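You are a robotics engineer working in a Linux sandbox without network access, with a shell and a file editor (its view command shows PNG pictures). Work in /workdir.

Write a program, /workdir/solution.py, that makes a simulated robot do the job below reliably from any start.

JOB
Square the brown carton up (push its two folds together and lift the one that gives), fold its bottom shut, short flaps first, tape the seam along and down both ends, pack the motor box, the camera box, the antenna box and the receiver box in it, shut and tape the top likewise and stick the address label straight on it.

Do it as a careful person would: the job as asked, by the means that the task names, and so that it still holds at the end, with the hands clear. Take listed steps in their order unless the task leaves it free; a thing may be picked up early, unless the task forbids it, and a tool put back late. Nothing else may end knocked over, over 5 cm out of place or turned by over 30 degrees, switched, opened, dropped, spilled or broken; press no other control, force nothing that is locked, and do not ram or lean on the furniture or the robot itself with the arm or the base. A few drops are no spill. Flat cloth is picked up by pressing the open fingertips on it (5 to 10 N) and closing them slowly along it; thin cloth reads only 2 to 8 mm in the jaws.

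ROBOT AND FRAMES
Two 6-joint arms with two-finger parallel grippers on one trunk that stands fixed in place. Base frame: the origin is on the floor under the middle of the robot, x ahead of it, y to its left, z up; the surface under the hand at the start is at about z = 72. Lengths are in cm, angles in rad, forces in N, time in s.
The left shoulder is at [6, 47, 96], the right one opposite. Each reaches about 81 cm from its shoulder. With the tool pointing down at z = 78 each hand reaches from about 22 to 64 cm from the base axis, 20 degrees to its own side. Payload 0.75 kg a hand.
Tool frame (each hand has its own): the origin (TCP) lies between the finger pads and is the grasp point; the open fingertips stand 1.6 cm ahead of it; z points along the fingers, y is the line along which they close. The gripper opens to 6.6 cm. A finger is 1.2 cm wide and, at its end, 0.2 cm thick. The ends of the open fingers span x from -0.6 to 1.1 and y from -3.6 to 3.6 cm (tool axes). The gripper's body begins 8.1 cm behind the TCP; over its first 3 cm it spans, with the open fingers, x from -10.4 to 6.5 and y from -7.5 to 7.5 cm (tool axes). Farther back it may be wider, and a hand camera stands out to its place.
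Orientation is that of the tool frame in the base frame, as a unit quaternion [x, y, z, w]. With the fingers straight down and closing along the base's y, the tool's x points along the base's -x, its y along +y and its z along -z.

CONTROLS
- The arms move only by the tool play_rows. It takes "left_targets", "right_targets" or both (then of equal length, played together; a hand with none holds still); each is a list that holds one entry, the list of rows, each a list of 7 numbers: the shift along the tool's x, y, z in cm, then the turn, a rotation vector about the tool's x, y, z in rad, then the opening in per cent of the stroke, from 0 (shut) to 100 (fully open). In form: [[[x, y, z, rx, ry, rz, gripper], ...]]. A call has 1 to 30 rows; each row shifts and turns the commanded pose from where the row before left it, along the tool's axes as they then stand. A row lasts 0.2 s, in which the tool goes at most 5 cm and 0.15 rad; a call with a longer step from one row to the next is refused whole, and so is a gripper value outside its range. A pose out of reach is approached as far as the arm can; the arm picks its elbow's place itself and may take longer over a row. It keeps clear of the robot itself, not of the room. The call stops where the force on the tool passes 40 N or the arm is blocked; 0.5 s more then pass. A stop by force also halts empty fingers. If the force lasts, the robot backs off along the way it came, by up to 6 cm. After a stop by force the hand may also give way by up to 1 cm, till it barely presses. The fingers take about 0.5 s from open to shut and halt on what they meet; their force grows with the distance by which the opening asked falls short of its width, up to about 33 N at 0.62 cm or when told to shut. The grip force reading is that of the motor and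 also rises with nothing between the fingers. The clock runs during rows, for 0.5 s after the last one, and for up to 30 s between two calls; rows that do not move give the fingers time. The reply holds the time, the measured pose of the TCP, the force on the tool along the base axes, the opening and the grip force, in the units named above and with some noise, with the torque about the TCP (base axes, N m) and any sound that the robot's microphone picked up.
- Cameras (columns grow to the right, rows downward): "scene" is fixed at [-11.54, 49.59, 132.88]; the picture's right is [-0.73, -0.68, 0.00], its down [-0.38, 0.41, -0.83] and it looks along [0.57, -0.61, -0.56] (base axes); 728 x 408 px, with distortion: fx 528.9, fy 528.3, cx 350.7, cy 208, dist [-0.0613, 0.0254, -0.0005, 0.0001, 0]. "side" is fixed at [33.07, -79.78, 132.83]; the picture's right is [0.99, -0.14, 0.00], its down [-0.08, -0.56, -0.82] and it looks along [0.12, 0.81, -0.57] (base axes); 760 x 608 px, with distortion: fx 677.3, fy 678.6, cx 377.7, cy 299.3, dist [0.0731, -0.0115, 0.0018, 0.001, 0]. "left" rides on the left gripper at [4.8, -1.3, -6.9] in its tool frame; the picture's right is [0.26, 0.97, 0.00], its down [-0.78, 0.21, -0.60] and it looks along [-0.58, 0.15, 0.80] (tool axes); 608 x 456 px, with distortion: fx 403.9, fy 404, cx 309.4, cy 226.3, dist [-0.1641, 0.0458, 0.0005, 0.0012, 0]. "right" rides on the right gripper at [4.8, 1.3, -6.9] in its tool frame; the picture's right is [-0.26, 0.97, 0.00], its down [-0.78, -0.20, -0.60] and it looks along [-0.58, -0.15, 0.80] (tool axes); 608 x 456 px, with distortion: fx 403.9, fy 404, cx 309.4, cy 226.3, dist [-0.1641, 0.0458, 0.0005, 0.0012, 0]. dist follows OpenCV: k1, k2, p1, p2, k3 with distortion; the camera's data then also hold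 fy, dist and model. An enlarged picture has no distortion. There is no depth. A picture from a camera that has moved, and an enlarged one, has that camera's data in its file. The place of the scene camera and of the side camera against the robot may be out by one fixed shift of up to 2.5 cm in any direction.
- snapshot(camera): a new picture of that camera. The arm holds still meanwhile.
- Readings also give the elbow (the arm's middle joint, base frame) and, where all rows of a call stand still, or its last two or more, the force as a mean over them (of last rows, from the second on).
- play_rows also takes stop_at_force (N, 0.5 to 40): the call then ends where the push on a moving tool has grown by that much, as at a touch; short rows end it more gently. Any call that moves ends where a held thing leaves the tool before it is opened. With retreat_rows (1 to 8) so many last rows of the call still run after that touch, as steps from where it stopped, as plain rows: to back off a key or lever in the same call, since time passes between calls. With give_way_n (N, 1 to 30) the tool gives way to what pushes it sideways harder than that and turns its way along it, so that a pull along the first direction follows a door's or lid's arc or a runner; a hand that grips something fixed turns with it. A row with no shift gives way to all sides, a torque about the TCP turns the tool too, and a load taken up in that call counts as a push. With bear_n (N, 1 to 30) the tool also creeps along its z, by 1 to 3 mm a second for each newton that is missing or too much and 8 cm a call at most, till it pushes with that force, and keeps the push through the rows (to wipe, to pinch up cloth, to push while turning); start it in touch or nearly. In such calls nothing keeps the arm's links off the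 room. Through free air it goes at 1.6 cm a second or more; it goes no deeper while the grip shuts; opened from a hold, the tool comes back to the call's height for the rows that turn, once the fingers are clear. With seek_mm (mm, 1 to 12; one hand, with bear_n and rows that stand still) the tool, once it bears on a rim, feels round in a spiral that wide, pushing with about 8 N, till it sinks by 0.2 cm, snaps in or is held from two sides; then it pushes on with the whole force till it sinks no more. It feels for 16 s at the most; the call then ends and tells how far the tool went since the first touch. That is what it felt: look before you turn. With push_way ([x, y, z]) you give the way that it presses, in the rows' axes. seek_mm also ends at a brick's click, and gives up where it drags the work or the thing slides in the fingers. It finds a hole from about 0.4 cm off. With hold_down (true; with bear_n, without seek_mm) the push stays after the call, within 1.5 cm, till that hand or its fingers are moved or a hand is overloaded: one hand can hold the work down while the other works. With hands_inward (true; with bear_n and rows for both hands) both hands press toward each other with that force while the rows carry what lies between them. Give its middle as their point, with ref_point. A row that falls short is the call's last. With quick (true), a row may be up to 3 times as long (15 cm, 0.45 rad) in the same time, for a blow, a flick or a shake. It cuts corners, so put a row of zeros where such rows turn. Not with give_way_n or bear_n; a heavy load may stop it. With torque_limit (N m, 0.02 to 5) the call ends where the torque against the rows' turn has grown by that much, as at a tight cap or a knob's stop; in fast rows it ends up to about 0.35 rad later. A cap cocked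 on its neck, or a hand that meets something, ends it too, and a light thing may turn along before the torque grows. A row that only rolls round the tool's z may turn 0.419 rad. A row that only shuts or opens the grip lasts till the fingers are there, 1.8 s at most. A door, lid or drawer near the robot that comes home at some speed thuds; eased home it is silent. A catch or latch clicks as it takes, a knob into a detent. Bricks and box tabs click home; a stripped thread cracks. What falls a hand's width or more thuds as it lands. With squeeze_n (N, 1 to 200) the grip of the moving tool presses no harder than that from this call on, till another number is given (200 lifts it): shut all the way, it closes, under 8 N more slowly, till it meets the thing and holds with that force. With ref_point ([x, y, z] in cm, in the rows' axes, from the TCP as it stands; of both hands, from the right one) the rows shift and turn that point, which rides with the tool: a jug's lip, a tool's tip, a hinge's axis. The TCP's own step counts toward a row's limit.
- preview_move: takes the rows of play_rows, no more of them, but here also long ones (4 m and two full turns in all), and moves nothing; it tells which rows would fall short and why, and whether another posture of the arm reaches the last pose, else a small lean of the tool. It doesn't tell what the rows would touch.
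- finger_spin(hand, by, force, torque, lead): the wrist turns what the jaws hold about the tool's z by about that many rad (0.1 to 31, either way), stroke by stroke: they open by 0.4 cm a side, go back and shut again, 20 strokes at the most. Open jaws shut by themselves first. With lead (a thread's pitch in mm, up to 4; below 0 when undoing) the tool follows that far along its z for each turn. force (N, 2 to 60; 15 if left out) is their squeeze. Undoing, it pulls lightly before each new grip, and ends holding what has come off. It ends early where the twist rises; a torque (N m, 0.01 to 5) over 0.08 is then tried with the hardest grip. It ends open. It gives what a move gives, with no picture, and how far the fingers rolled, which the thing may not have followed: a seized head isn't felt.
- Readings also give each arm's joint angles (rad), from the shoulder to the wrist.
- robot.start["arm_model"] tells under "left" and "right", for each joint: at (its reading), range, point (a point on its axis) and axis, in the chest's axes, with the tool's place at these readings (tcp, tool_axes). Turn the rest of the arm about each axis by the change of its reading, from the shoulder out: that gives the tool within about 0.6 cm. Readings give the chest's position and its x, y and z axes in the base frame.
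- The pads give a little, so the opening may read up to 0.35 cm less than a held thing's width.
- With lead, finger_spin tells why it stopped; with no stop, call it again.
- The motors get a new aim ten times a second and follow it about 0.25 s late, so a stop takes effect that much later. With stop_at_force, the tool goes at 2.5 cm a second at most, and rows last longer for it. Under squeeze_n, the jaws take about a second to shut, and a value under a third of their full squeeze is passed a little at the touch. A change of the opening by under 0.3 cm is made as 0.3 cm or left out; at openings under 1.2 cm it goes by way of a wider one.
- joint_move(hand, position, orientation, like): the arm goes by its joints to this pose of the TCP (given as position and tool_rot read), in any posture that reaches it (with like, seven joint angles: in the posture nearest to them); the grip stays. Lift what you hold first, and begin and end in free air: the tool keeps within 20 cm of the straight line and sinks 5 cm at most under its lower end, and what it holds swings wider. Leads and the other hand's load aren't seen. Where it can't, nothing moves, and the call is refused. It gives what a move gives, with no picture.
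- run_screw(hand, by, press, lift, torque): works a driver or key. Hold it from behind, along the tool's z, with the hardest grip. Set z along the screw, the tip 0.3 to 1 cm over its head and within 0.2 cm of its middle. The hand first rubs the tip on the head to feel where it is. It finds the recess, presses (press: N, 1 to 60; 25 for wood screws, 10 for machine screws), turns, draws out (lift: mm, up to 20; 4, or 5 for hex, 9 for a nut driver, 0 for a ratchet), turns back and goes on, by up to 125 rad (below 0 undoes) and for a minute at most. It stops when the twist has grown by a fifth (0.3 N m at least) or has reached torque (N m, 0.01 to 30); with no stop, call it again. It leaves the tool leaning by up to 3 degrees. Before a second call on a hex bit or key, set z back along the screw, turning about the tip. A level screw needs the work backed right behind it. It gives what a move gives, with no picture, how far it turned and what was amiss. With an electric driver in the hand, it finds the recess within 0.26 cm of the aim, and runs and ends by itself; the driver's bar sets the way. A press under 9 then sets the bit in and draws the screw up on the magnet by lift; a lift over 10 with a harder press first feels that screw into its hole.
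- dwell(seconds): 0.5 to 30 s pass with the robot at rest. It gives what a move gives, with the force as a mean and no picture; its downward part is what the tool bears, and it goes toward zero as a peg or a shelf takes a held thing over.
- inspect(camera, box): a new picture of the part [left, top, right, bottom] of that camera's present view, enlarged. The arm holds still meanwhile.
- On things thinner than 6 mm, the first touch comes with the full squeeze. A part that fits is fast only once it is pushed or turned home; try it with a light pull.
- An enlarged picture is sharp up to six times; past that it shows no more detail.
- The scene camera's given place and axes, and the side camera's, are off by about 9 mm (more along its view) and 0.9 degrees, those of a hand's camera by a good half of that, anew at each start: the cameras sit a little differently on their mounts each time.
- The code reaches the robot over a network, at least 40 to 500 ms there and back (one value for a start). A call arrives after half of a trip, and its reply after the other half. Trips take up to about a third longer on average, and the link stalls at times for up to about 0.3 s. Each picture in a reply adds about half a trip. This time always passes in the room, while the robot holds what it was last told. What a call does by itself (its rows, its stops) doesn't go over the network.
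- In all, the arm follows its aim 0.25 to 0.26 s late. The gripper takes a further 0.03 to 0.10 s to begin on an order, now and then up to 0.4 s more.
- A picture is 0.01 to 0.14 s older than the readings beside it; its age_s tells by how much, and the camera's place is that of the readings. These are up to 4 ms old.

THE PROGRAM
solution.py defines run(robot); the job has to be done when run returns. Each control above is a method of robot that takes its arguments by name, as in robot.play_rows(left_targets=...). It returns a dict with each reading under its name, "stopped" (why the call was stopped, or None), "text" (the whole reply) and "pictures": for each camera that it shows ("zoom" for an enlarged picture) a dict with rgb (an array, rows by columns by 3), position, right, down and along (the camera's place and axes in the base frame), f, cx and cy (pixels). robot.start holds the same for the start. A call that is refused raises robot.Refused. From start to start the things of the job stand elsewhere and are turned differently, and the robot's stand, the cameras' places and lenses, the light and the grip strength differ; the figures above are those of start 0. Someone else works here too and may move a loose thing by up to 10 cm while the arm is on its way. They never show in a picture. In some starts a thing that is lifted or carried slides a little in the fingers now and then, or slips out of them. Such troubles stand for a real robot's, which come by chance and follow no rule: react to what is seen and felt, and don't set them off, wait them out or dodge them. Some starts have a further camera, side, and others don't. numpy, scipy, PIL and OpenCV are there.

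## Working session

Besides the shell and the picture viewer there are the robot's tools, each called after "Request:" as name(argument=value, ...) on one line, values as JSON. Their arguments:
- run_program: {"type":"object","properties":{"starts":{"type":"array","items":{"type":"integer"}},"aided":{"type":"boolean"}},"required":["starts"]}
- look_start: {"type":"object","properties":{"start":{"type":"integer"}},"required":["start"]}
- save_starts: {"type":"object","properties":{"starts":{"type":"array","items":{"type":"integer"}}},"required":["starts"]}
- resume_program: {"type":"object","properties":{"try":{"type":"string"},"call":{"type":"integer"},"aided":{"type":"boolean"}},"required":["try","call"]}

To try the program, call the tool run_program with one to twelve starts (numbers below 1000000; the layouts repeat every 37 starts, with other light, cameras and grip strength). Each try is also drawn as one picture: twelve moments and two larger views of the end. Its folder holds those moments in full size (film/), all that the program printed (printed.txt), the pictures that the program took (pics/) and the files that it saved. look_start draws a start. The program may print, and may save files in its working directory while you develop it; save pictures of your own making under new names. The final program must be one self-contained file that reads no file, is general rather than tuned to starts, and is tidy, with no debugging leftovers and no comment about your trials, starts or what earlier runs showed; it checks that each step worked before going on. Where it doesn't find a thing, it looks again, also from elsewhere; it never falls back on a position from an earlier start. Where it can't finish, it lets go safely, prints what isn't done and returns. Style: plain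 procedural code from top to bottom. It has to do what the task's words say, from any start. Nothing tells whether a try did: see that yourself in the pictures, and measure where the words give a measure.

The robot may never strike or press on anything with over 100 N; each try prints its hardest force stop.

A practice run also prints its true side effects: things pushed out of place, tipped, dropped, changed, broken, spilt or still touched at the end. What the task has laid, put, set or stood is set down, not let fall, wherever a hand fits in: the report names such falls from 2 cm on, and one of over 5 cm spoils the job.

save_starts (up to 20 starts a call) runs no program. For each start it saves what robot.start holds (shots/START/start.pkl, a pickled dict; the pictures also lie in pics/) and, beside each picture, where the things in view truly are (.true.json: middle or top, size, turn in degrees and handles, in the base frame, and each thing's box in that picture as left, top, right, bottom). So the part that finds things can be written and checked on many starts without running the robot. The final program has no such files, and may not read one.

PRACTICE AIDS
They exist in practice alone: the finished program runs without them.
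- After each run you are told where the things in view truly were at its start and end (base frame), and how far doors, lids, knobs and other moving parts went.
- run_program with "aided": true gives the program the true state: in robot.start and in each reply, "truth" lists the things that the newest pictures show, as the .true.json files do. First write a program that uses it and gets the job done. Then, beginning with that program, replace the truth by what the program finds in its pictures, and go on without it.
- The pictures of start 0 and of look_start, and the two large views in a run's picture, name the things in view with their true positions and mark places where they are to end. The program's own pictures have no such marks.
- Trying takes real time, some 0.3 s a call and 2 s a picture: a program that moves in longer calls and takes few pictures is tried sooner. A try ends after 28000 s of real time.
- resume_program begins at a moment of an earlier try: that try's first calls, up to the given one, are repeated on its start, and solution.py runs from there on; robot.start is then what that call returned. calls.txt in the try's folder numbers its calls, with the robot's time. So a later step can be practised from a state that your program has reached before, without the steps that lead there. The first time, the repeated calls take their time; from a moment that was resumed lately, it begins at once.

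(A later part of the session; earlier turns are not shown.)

```bash
cd /workdir && ls src bak dev && wc -l src/*.py && cat src/6_square.py
```

```text
bak:
src_0330
src_0410
src_0508
src_0555
src_0625
src_0630
src_0640
src_0800
src_0830
src_1000
src_1325
src_1405
src_1505
src_1555
src_1650
src_1720

dev:
b
ba.py
ba2.py
ba3.py
base.py
bench.py
camfit.py
design.py
e1.py
e10.py
e11.py
e12.py
e13.py
e14.py
e15.py
e16.py
e17.py
e18.py
e19.py
e2.py
e20.py
e21.py
e22.py
e23.py
e24.py
e25.py
e26.py
e27.py
e28.py
e29.py
e3.py
e30.py
e31.py
e32.py
e33.py
e34.py
e35.py
e36.py
e37.py
e4.py
e5.py
e6.py
e7.py
e8.py
e9.py
ed.py
ex
geo.py
guns.pkl
gv.py
harness.py
hf.py
jumps.py
kp.py
lay.py
ld.py
lg
lib0.py
lib1.py
m0.py
m1.py
m2.py
m3.py
m4.py
m5.py
m6.py
m7.py
m8.py
mk
mock.py
mont.py
ov.py
plot.py
r
sc.py
sh.py
sv.py
t1.py
t10.py
t11.py
t12.py
t13.py
t14.py
t15.py
t16.py
t17.py
t18.py
t19.py
t2.py
t20.py
t21.py
t22.py
t23.py
t24.py
t25.py
t26.py
t27.py
t28.py
t29.py
t3.py
t30.py
t31.py
t32.py
t33.py
t34.py
t35.py
t36.py
t37.py
t38.py
t39.py
t4.py
t40.py
t5.py
t6.py
t7.py
t8.py
t9.py
top.py
tp
tq
tv.py
views.py
vw.py
worlds.py

src:
1_core.py
2_sight.py
3_things.py
4_find.py
5_boxes.py
6_square.py
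7_turn.py
8_flaps.py
9_tape.py
9a_pack.py
9b_label.py
9c_job.py
   513 src/1_core.py
   257 src/2_sight.py
   192 src/3_things.py
    74 src/4_find.py
   148 src/5_boxes.py
   206 src/6_square.py
   195 src/7_turn.py
    98 src/8_flaps.py
   181 src/9_tape.py
    56 src/9a_pack.py
   152 src/9b_label.py
    87 src/9c_job.py
  2159 total
# ---------------------------------------------------------------- squaring the carton up

PIVOT, SWING, FRONT_WALL = 11.0, 14.9, 7.6
OVERFOLD = 135


def locate_flat_carton():
    middle = JOB["flat carton"][0]
    locate("carton", lambda views, radius: find_flat_carton(views, middle, radius), HANDS, middle, 46)
    middle, yaw = JOB["flat carton"]
    x, y, _ = middle - FRONT_WALL * heading(yaw)
    JOB["carton"] = dict(x=x, y=y, yaw=yaw, lying=True, shear=2, **UNFOLDED)


def locate_carton(*free):
    """Look at the carton with the free hands; returns its middle and u."""
    middle, axes = carton_frame(JOB["carton"])
    line = None if JOB["carton"]["lying"] else axes[:, 0] * np.sign(-axes[1, 0])
    locate("carton", partial(find_carton, free), [hand for hand in HANDS if not busy(hand)], middle, 42, line)
    return carton_frame(JOB["carton"])[0], heading(JOB["carton"]["yaw"])


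def carton_foot():
    """The point of the table under the carton's lowest wall or its bottom, and u."""
    return vec(JOB["carton"]["x"], JOB["carton"]["y"], TABLE), heading(JOB["carton"]["yaw"])


def stop_pose(foot, u, back=0.0, lean=32):
    """The left hand's shut fingertips at the left fold of the carton whose lower wall has its middle at `foot`."""
    return foot - (PIVOT + 0.2 + back) * u + 0.15 * Z, frame(u * sin(lean) - Z * cos(lean), -u)


def right_fold(foot, u, shear):
    return foot + (PIVOT + SWING * cos(shear)) * u + (CARD + SWING * sin(shear)) * Z


def lift_pose(foot, u, shear, back=0.0):
    """The right hand's fingertips side by side, their edges on the right fold."""
    return right_fold(foot, u, shear) + (0.4 + back) * u - 0.55 * Z, frame(-u * sin(24) - Z * cos(24), np.cross(u, Z))


def astride_pose(foot, u, shear, back=0.0, down=0.7):
    """The right hand astride the right fold: one finger on the wall below it and the other on the wall above."""
    tool = frame(-u * sin(28) - Z * cos(28), -u)
    return right_fold(foot, u, shear) + back * u - down * Z + tool @ vec(0, 1.8, np.interp(shear, (60, 90), (1, 0))), tool


def clamp_pose(hand, point, u, roll, tilt, back=0.0):
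    """Fingertips on an end wall, on the line through a point; at roll 0 the hand's back camera is up, at 90 away from the robot."""
    s = SIDE[hand]
    return point + s * (LENGTH / 2 - 0.2 + back) * u, frame(-s * u * cos(tilt) - Z * sin(tilt), -s * turn(u, -roll) @ np.cross(Z, u))


def squaring_room(middle, yaw):
    """How much room the carton and the hands have to square it up at a place."""
    u = heading(yaw)
    foot = middle - FRONT_WALL * u
    folded = carton_faces(dict(x=foot[0], y=foot[1], yaw=yaw, lying=True, shear=OVERFOLD, **UNFOLDED))
    edges = np.linspace(folded, np.roll(folded, 1, axis=1), 9).reshape(-1, 3)
    sheet = np.vstack([centre + skin(-half, half, 3) @ axes.T for centre, axes, half in flat_carton(*middle[:2], yaw)])
    rooms = [gap(edges, ("table", "carton")), 2 * gap(sheet, ("table", "carton")),
             clearance("left", [stop_pose(foot, u, 1.5), stop_pose(foot, u, -1), stop_pose(foot, u, 1.5, 45)], 0, ("carton",)),
             clearance("right", [lift_pose(foot, u, shear, 1.5) for shear in (2, 20, 50, 88)], 2.4, ("carton",)),
             clearance("right", [astride_pose(foot, u, shear, 2) for shear in (25, 60, 100, OVERFOLD)], 3.6, ("carton",))]
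    rooms += [clearance(hand, [clamp_pose(hand, foot + 7.8 * Z, u, 12, 7, back) for back in (0, 3)], 0, ("carton",)) for hand in HANDS]
    return min(rooms)


def pressing(hand, point, place):
    """The pose in which a hand's shut fingertips bear on a point of the flat carton when that lies at a place."""
    middle, yaw = place
    tip = middle + turn(Z, yaw) @ point
    outward = unit((tip - shoulder(hand)) * (1, 1, 0))
    lean = np.interp(norm(tip - shoulder(hand)), (57, 66), (0, 14))
    return tip, frame(outward * sin(lean) - Z * cos(lean), np.cross(Z, outward))


def drag(points, places):
    """Slide the flat carton through places; `points` tells for one or both hands where they bear on it."""
    poses = [{hand: pressing(hand, point, place) for hand, point in points.items()} for place in places]
    travel({hand: (inverse(hand, *above(*poses[0][hand], 5)) if hand in points else REST, 0) for hand in HANDS})
    move({hand: at(tip + 1.2 * Z) for hand, (tip, _) in poses[0].items()})
    settle(*points, within=0.4)
    stages = [{hand: at(tip, push=-5 * Z) for hand, (tip, _) in poses[0].items()}] * 2
    for before, after in zip(poses, poses[1:]):
        stages.append({hand: at(tip, tool, push=3 * unit(tip - before[hand][0]) - 5 * Z) for hand, (tip, tool) in after.items()})
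    move(*stages, speed=1.2)
    move({hand: at(push=NONE) for hand in points}, {hand: at(*above(*poses[-1][hand], 5)) for hand in points})


def place_flat_carton():
    """Slide the flat carton to where it lies across the robot with room all round."""
    goals = [(vec(x, y, TABLE), yaw) for x in (39.5, 37.5, 41.5) for y in range(-10, -35, -2) for yaw in (-90, -83, -97)]
    rooms = [min(squaring_room(*goal), 3) for goal in goals]
    for tries in range(8):
        locate_flat_carton()
        middle, yaw = JOB["flat carton"]
        if abs(yaw + 90) < 13 and 35.5 < middle[0] < 46 and squaring_room(middle, yaw) > min(1.5, max(rooms) - 0.7) - 0.15 * tries:
            return
        merits = [clear - 0.04 * norm(place - middle) - 0.15 * abs(place[0] - 39.5) - 0.04 * abs(turned + 90)
                  for clear, (place, turned) in zip(rooms, goals)]
        goal, turned = goals[np.argmax(merits)]
        askew, ways = abs(turned - yaw) > 6, []
        for aside, v in itertools.product((0, 3, 6) if askew else (0,), (0, -4.5, 4.5, -9, 9)):
            places = [(middle + (goal + aside * Y - middle) * k, yaw + (turned - yaw) * k) for k in np.linspace(0, 1, 7)]
            good = [tip[0] > 31 and clearance("left", [(tip, tool), above(tip, tool, 5)], 0, ("carton",)) > 1
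                    for tip, tool in (pressing("left", vec(-15, v, 0.8), place) for place in places)]
            ways.append((places[:(good + [False]).index(False)], vec(-15, v, 0.8)))
        places, point = max(ways, key=lambda way: len(way[0]))
        if len(places) >= 3:
            drag({"left": point, "right": vec(7, 0, 1.15)}, places)
        else:
            toward = vec(39.5 - middle[0], 5, 0) if askew else goal - middle
            drag({"right": vec(1, 0, 1.15)}, [(middle + toward * k, yaw) for k in (0, 0.2, 1)])
    raise Trouble("the flat carton does not slide to where there is room")


def open_carton():
    """Push the two folds together and lift the right one till the walls stand upright; returns whether it gave.

    It gives only when the fingertips bear on the cut edge of the card, so their height is taken from a touch on the table.
    """
    foot, u = carton_foot()
    starts = {"left": stop_pose(foot, u, 0.9), "right": lift_pose(foot, u, 2, 1.3)}
    reach({hand: at(*above(*start, 7), opening) for (hand, start), opening in zip(starts.items(), (0, 2.4))})
    move({hand: at(tip + 1.5 * Z) for hand, (tip, _) in starts.items()})
    settle(*HANDS)
    move({hand: at(tip - 0.45 * Z) for hand, (tip, _) in starts.items()}, speed=0.6)
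    stop, start = (tip + (pose(hand)[0] - tip) * Z for hand, (tip, _) in starts.items())
    rise = 0.16
    for _ in range(4):
        move({"left": at(stop + 0.05 * Z, push=NONE), "right": at(start + rise * Z, push=NONE)}, {"right": at(start + rise * Z - 0.7 * u)})
        settle("right", within=0.06)
        move({"right": at(start + rise * Z - 3 * u)}, {"left": at(push=3 * u), "right": at(push=-3 * u)}, speed=0.6)
        error = (pose("right")[0] - start)[2] - 0.24
        if abs(error) < 0.11:
            break
        rise -= 0.8 * error
    span = norm(pose("right")[0] - pose("left")[0])
    nose = pose("right")[0] - 0.6 * u - right_fold(foot, u, 2)

    def stages(shears, forces):
        tips = [right_fold(foot, u, shear) + nose for shear in shears]
        return [{"left": at(push=force * u), "right": at(tip, push=force * unit(stop - tip))} for tip, force in zip(tips, forces)]

    move(*stages((2, 6, 12, 18, 24, 32, 40), (10, 14, 15, 12, 9, 6, 4)), speed=0.7)
    gave = 1.1 < span - norm(pose("right")[0] - pose("left")[0]) < 3.6
    if gave:
        move(*stages(range(48, 89, 8), [4] * 6), *stages(range(80, 23, -8), [1] * 8), speed=1.3)
    else:
        move(*stages((30, 15, 4), (3, 3, 1)), speed=1.3)
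    move({hand: at(aim(hand)[0] + 2.5 * SIDE[hand] * u + Z, push=NONE) for hand in HANDS})
    return gave


def raise_carton():
    """Push the half-open carton just past upright against the left hand and bear down on it with the right."""
    (foot, u), shear = carton_foot(), JOB["carton"]["shear"]
    reach({"left": at(*above(*stop_pose(foot, u, 1, 45), 7), 0), "right": at(*above(*astride_pose(foot, u, shear, 2), 6), 3.6)})
    move({"left": at(stop_pose(foot, u, 0.7)[0] + 1.5 * Z), "right": at(*above(*astride_pose(foot, u, shear, 2), 1))})
    settle(*HANDS)
    foot = foot - 0.5 * u
    move({"left": at(stop_pose(foot, u, 0.2)[0], push=-2 * Z), "right": at(*astride_pose(foot, u, shear, 2))}, speed=0.7)
    move(*[{"left": at(push=4 * u - 2 * Z),
            "right": at(*astride_pose(foot, u, angle, -0.3), push=-5 * u - np.interp(angle, (75, 97), (2, 11)) * Z)}
           for angle in np.linspace(shear, 97, 9)], speed=1.1)
    move({"left": at(push=NONE), "right": at(push=-4 * u - 13 * Z)}, speed=0.6)
    shift("left", -8 * u + 14 * Z)
    set_carton(x=foot[0], y=foot[1], shear=97)


def overfold_carton():
    """Fold the carton over the other way, so that it springs back nearer to square."""
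    if JOB["carton"]["shear"] < 70:
        raise_carton()
    else:
        (foot, u), shear = carton_foot(), JOB["carton"]["shear"]
        reach({"right": at(*above(*astride_pose(foot, u, shear, 1.5), 4), 3.6)})
        move({"right": at(*astride_pose(foot, u, shear, 0.6, 0))}, {"right": at(*astride_pose(foot, u, shear, 0.3, 0.5), push=-8 * Z)}, speed=0.8)
    (foot, u), shear = carton_foot(), JOB["carton"]["shear"]
    over = [at(*astride_pose(foot, u, angle, np.interp(angle, (97, 120), (0, 1)), 0.6), push=-np.interp(angle, (102, 125), (13, 5)) * Z)
            for angle in np.linspace(shear + 3, OVERFOLD, 10)]
    back = [at(*astride_pose(foot, u, angle, 1.4 + (OVERFOLD - angle) / 30, 0.8 - (OVERFOLD - angle) / 40), push=NONE)
            for angle in range(OVERFOLD - 5, 84, -10)]
    crease = [at(push=-12 * Z)] * 25
    move(*[{"right": target} for target in over + crease + back + [at(back[-1][0] + 5 * u + 3 * Z)]], speed=1.4)
    set_carton(shear=85)


def open_up():
    for _ in range(5):
        place_flat_carton()
        if open_carton():
            return set_carton(shear=30)
    raise Trouble("the carton's fold does not give")


def square_up():
    for least in (88.5, 88.5, 88, 87, 86, 86, 86):
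        locate_carton("shear")
        if JOB["carton"]["shear"] > least:
            return
        overfold_carton()
    raise Trouble("the carton does not stay square")
```

```bash
cd /workdir && cat src/7_turn.py src/9c_job.py
```

```text
# ---------------------------------------------------------------- turning the carton

def choose_bench(height, farthest):
    """Pick the place on the table with the most room to roll the carton onto it, for hands that clamp it at a height.

    It lies no farther than so much from the left shoulder.
    """
    u, options = -Y, []
    swept = np.vstack([(15.5 * CIRCLE + Z * z) @ frame(u, Z).T + 17 * Z for z in (-11.6, -6, 0, 6, 11.6)] + [14 * CIRCLE + Z * z for z in (1, 7)])
    for foot in (vec(x, y, TABLE) for x in range(36, 42) for y in range(-17, -7) if np.hypot(x - 6, y - 47) < farthest):
        rooms = [clearance(hand, [clamp_pose(hand, foot + height * Z, u, roll, 13, back) for back in (0, 3)], 0, ("carton",))
                 for hand in HANDS for roll in (5, 80)]
        options.append((min(gap(foot + swept, ("table", "carton")), *rooms, 2.2) - 0.1 * abs(foot[0] - 39.5) - 0.05 * abs(foot[1] + 10), foot))
    JOB["bench"] = max(options, key=lambda option: option[0])[1]


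def check_clamp():
    print('   span', norm(pose("left")[0] - pose("right")[0]))
    if abs(norm(pose("left")[0] - pose("right")[0]) - LENGTH) > 1.6:
        raise Trouble("the hands do not hold the carton")


def roll_carton(hang, **changes):
    """Give the carton a quarter roll away from the robot and set it on the bench.

    The shut hands clamp its end walls at `hang` from its middle, as it is to end: just above its centre of weight.
    """
    carton = JOB["carton"]
    rolled = {**carton, **changes, **dict(x=JOB["bench"][0], y=JOB["bench"][1], yaw=-90, lying=not carton["lying"], shear=90)}
    start = carton_frame(carton)[0] + turn(Z, carton["yaw"] + 90) @ turn(Y, -90) @ hang
    end, shares, force = carton_frame(rolled)[0] + hang, np.linspace(0, 1, 9), 10 if rolled["under"] else 7

    def seam(k):
        return heading(carton["yaw"] - k * (carton["yaw"] + 90))

    def hold(hand, way, k, height=None, back=0.0):
        (roll, by, tilt), point = way, start + k * (end - start)
        point[2] = height or point[2]
        return clamp_pose(hand, point, seam(k), roll + k * by, tilt, back)

    def merit(hand, way):
        ends = [[hold(hand, way, k), hold(hand, way, k, back=3), hold(hand, way, k, point[2] + 5, 3)] for k, point in enumerate((start, end))]
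        rooms = [clearance(hand, poses, 0, ("carton",)) for poses in (*ends, [hold(hand, way, k, 89) for k in shares[::2]])]
        return min(*rooms, 1.8) - 0.003 * way[0] - 0.03 * (90 - way[1]) - 0.02 * way[2]

    def stage(k, height=None, back=0.0, pushing=0):
        return {hand: at(*hold(hand, ways[hand], k, height, back), 0, -SIDE[hand] * pushing * seam(k)) for hand in HANDS}

    options = list(itertools.product((0, 12, 25), (90, 78, 65, 50), (3, 8, 13)))
    ways = {hand: max(options, key=partial(merit, hand)) for hand in HANDS}
    print('   ways', ways, [merit(hand, ways[hand]) for hand in HANDS])
    if min(merit(hand, ways[hand]) for hand in HANDS) < -1.5:
        raise Trouble("the hands have no room to roll the carton")
    reach(stage(0, start[2] + 5, 3))
    move(stage(0, back=2.4))
    settle(*HANDS)
    move(stage(0), *[stage(0, pushing=force)] * 3, stage(0, start[2] + 1.5, pushing=force), speed=0.6)
    check_clamp()
    set_carton(**rolled)
    JOB["rolled"] = True
    move(*[stage(k, 89, pushing=force) for k in shares], stage(1, end[2] + 1.2, pushing=force), speed=1.5, swing=0.1)
    check_clamp()
    move(*[stage(1, pushing=force)] * 2, *[stage(1)] * 2, stage(1, back=2), speed=0.6)
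    move(stage(1, back=3), stage(1, end[2] + 5, 4))


def find_rolled_carton(views, radius):
    """Find the carton near the bench, lying or standing, whichever fits the pictures better."""
    fits = []
    for lying in (False, True):
        set_carton(x=JOB["bench"][0], y=JOB["bench"][1], yaw=-90, lying=lying, shear=90)
        fits += [JOB["carton"]] if find_carton((), views, radius) and abs(JOB["carton"]["yaw"] + 90) < 45 else []
    print('   lying', [(carton["lying"], carton["match"]) for carton in fits])
    set_carton(**max(fits, key=lambda carton: carton["match"], default={}))
    return bool(fits)


def stand_up():
    """Stand the carton on the bench with the flaps up that are to be folded next; one that is not yet taped is squared first."""
    for _ in range(4):
        if "rolled" in JOB:
            locate("carton", find_rolled_carton, HANDS, JOB["bench"] + 12 * Z, 42, -Y)
        if not JOB["carton"]["lying"]:
            return
        if JOB["carton"]["under"]:
            roll_carton(1.4 * Z)
        else:
            square_up()
            roll_carton(0.3 * Z)
    raise Trouble("the carton does not roll over")


def corner_hold(hand, point, twist, share, tilt, back, force):
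    """A hand astride an upright edge, a share of the way through a twist; it turns half as far as the carton, about the finger that pushes.

    A twist is the seam's way to the left at the start, the diagonal that is held (1 or -1) and the angle to turn by.
    """
    (start, skew, step), s = twist, SIDE[hand]
    way, yaw, spread = np.copysign(1, step), start + share * step, 6.2 - 0.028 * abs(share * step)
    bisector, inset = yaw + 45 * skew, 6.2 * sin(45 + way * (start + 45 * skew - 95) / 2) + 0.3 + 0.4 * share * (way != skew)
    finger = turn(Z, yaw) @ vec(LENGTH, skew * BREADTH, 0) / 2 - inset * heading(bisector + 45 * way)
    outward = heading((bisector + 95) / 2)
    tip = finger + way * spread / 2 * np.cross(Z, outward) + (0.5 + back) * heading(bisector)
    tool = frame(s * outward * cos(tilt) - Z * sin(tilt), s * np.cross(Z, outward))
    return at(point - s * tip, tool, spread, s * force * turn(Z, -np.clip(share * step, -12, 12)) @ unit(finger))


def twist_carton(twist, goal, force):
    """Turn the standing carton while sliding it to a place; returns whether the hands can reach to do so."""
    middle, shares = carton_frame(JOB["carton"])[0], np.linspace(0, 1, 12)

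    def hold(hand, tilts, k, back=0.0, force=0.0, rise=0.0):
        point = middle + (3 + rise) * Z + k * (goal - middle) * (1, 1, 0)
        return corner_hold(hand, point, twist, k, np.interp(k, (0, 1), tilts), back, force)

    def merit(hand, tilts):
        poses = [hold(hand, tilts, *place)[:2] for place in [(0, 3, 0, 5), (0, 2.5), *zip(shares), (1, 2.5), (1, 3, 0, 5)]]
        clear = clearance(hand, poses, 4.5, ("carton",))
        if clear < 0.5:
            return clear - 9
        return min(0.25, *[ease(hand, inverse(hand, *target)) for target in poses]) - 0.001 * abs(tilts[0] - tilts[1]) - 0.001 * tilts[0]

    def stage(*place):
        return {hand: hold(hand, tilts[hand], *place) for hand in HANDS}

    tilts = {hand: max(itertools.product((30, 40, 50, 60, 70), repeat=2), key=partial(merit, hand)) for hand in HANDS}
    print('   twist', np.round(twist), tilts, [round(merit(hand, tilts[hand]), 2) for hand in HANDS])
    if min(merit(hand, tilts[hand]) for hand in HANDS) < -10:
        return False
    reach(stage(0, 3, 0, 5))
    move(stage(0, 2.2))
    settle(*HANDS, within=0.3)
    move(stage(0), *[stage(0, 0, force)] * 2, speed=0.7)
    move(*[stage(k, 0, force) for k in shares], speed=1.4)
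    move(stage(1)); twlog('eased', twist[0] + twist[2])
    move(stage(1, 2.5), speed=1.4)
    move(stage(1, 3, 0, 5))
    set_carton(x=goal[0], y=goal[1], yaw=JOB["carton"]["yaw"] + twist[2])
    return True


def fetch_carton():
    """Draw a carton that stands out of reach of the two hands toward the bench, with one hand's fingertips on its folded flaps."""
    middle, u = carton_frame(JOB["carton"])[0], heading(JOB["carton"]["yaw"])
    toward = (JOB["bench"] - middle) * (1, 1, 0)
    start = middle + 5.5 * Z + np.copysign(3, toward @ np.cross(Z, u)) * np.cross(Z, u)
    hand = min(HANDS, key=lambda hand: norm(start - shoulder(hand)))
    if min(JOB["carton"]["near"], JOB["carton"]["far"]) < 39:
        raise Trouble("the carton stands out of reach")
    push_box(hand, frame(0.35 * unit((start - shoulder(hand)) * (1, 1, 0)) - Z, u), start, start + toward, 7)
    set_carton(x=JOB["bench"][0], y=JOB["bench"][1])


def bring_carton(by):
    """Bring the standing carton to the bench, turning it by as much of an angle as one hold allows.

    Between two holds it stands farther from the robot's deck, if there is room.
    """
    twists = []
    for skew, (least, most) in itertools.product((1, -1), ((48, 156), (54, 150), (70, 130))):
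        diagonal = 102 + wrap(JOB["carton"]["yaw"] + 34.6 * skew - 102, 180)
        if 36 < diagonal < 164:
            twists.append((diagonal - 34.6 * skew, skew, np.clip(by, least - diagonal, most - diagonal)))
    for twist in sorted(set(twists), key=lambda twist: abs(by - twist[2])):
        places = np.linspace(vec(39.5, -10, TABLE), JOB["bench"], 6) if abs(by - twist[2]) > 7 else []
        goal = next((place for place in places if gap(place + 14 * CIRCLE + 4 * Z, ("table", "carton")) > 1.5), JOB["bench"])
        if twist_carton(twist, goal, 9 if JOB["carton"]["under"] else 5):
            return
    fetch_carton()


def centre_carton(*free):
    """Look at the standing carton, and bring it to the bench with u to the right if it is not there; returns its middle and u."""
    for _ in range(7):
        middle, u = locate_carton(*free)
        off = wrap(-90 - JOB["carton"]["yaw"] - 30) + 30
        if abs(off) < 7 and norm((middle - JOB["bench"])[:2]) < 1.8:
            return middle, u
        bring_carton(off)
    raise Trouble("the carton does not turn into place")


def swap_ends():
    """Name the carton's ends the other way round, so that centring it turns it half round."""
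    carton = JOB["carton"]
    set_carton(yaw=carton["yaw"] - 180, **{flap: carton[other] for flap, other in zip(FLAPS, FLAPS[2:] + FLAPS[:2])})


def turn_over():
    """Turn the carton from its taped bottom up to its open top up."""
    if not JOB["carton"]["under"]:
        centre_carton()
        choose_bench(6.7, 73)
        roll_carton(vec(-1.1, 0, 0.3), **{**UNFOLDED, "under": 90})
    stand_up()


# ---------------------------------------------------------------- the job

def back_off(hand):
    """Take a hand a little way out of where it is, by the first straight move that is in reach."""
    tip, tool = aim(hand)
    for way in (unit(Z - tool[:, 2]), Z, -tool[:, 2], unit(shoulder(hand) + 20 * Z - tip)):
        if straight(hand, ARM[hand]["q"], [(tip, tool, 0, NONE), (tip + 10 * way, tool, 0, NONE)], [6]):
            return go(hand, tip + 10 * way, speed=1.5)


def note_loss(hand):
    """Where a thing has left a hand, expect it below that hand."""
    name, (tip, tool) = ARM[hand]["holds"][0], pose(hand)
    x, y, _ = tip + tool @ ARM[hand]["load"].mean(0)
    JOB[name], JOB[name + " slipped"] = (vec(x, y, DECK if x < DECK_FRONT else TABLE), 0), True
    ARM[hand].update(load=None, holds=None, point=NONE)


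def let_go():
    """Take the pressure off, back both hands away and put down what they hold."""
    for hand in HANDS:
        if ARM[hand]["holds"] and width(hand) < 1.5:
            note_loss(hand)
    loose = {hand: at(opening=min(width(hand) + 2, OPEN) if ARM[hand]["load"] is None else None, push=NONE) for hand in HANDS}
    move(loose, loose, loose)
    for hand in HANDS:
        back_off(hand)
    for hand in HANDS:
        if ARM[hand]["holds"] == ("gun",):
            lay_gun_down()
        elif ARM[hand]["holds"]:
            put_on_deck(hand)


def attempt(step, *args):
    """Do a step; where it goes wrong, get the hands clear and begin it again."""
    for tries_left in (3, 2, 1, 0):
        try:
            return step(*args)
        except (Trouble, LINK["robot"].Refused) as trouble:
            print(f"{step.__name__.replace('_', ' ')}: {trouble}")
            if step is not let_go:
                attempt(let_go)
            if not tries_left:
                raise Trouble(trouble) from None


def make_room():
    attempt(look_round)
    JOB["gun home"] = JOB["gun"]
    while any(JOB[name][0][2] == TABLE for name in BOXES):
        attempt(park_box)


def put_carton_up():
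    attempt(open_up)
    choose_bench(12.9, 67.3)
    attempt(stand_up)


def tape_seam():
    attempt(tape_half)
    swap_ends()
    attempt(tape_half)


def pack_boxes():
    attempt(turn_over)
    for name in PACKING:
        attempt(pack_box, name)


def run(robot):
    connect(robot)
    shut = partial(attempt, fold_flaps)
    steps = [("finding the things", make_room), ("squaring the carton up", put_carton_up), ("folding its bottom shut", shut),
             ("taping the bottom", tape_seam), ("packing the boxes", pack_boxes), ("shutting the top", shut),
             ("taping the top", tape_seam), ("sticking the label on", partial(attempt, stick_label))]
    try:
        while steps:
            steps[0][1]()
            del steps[0]
        attempt(travel, {hand: (REST, OPEN) for hand in HANDS})
    except Trouble as trouble:
        print(f"Stopped, because {trouble}. Not done: {', '.join(name for name, _ in steps) or 'going to rest'}.")
```

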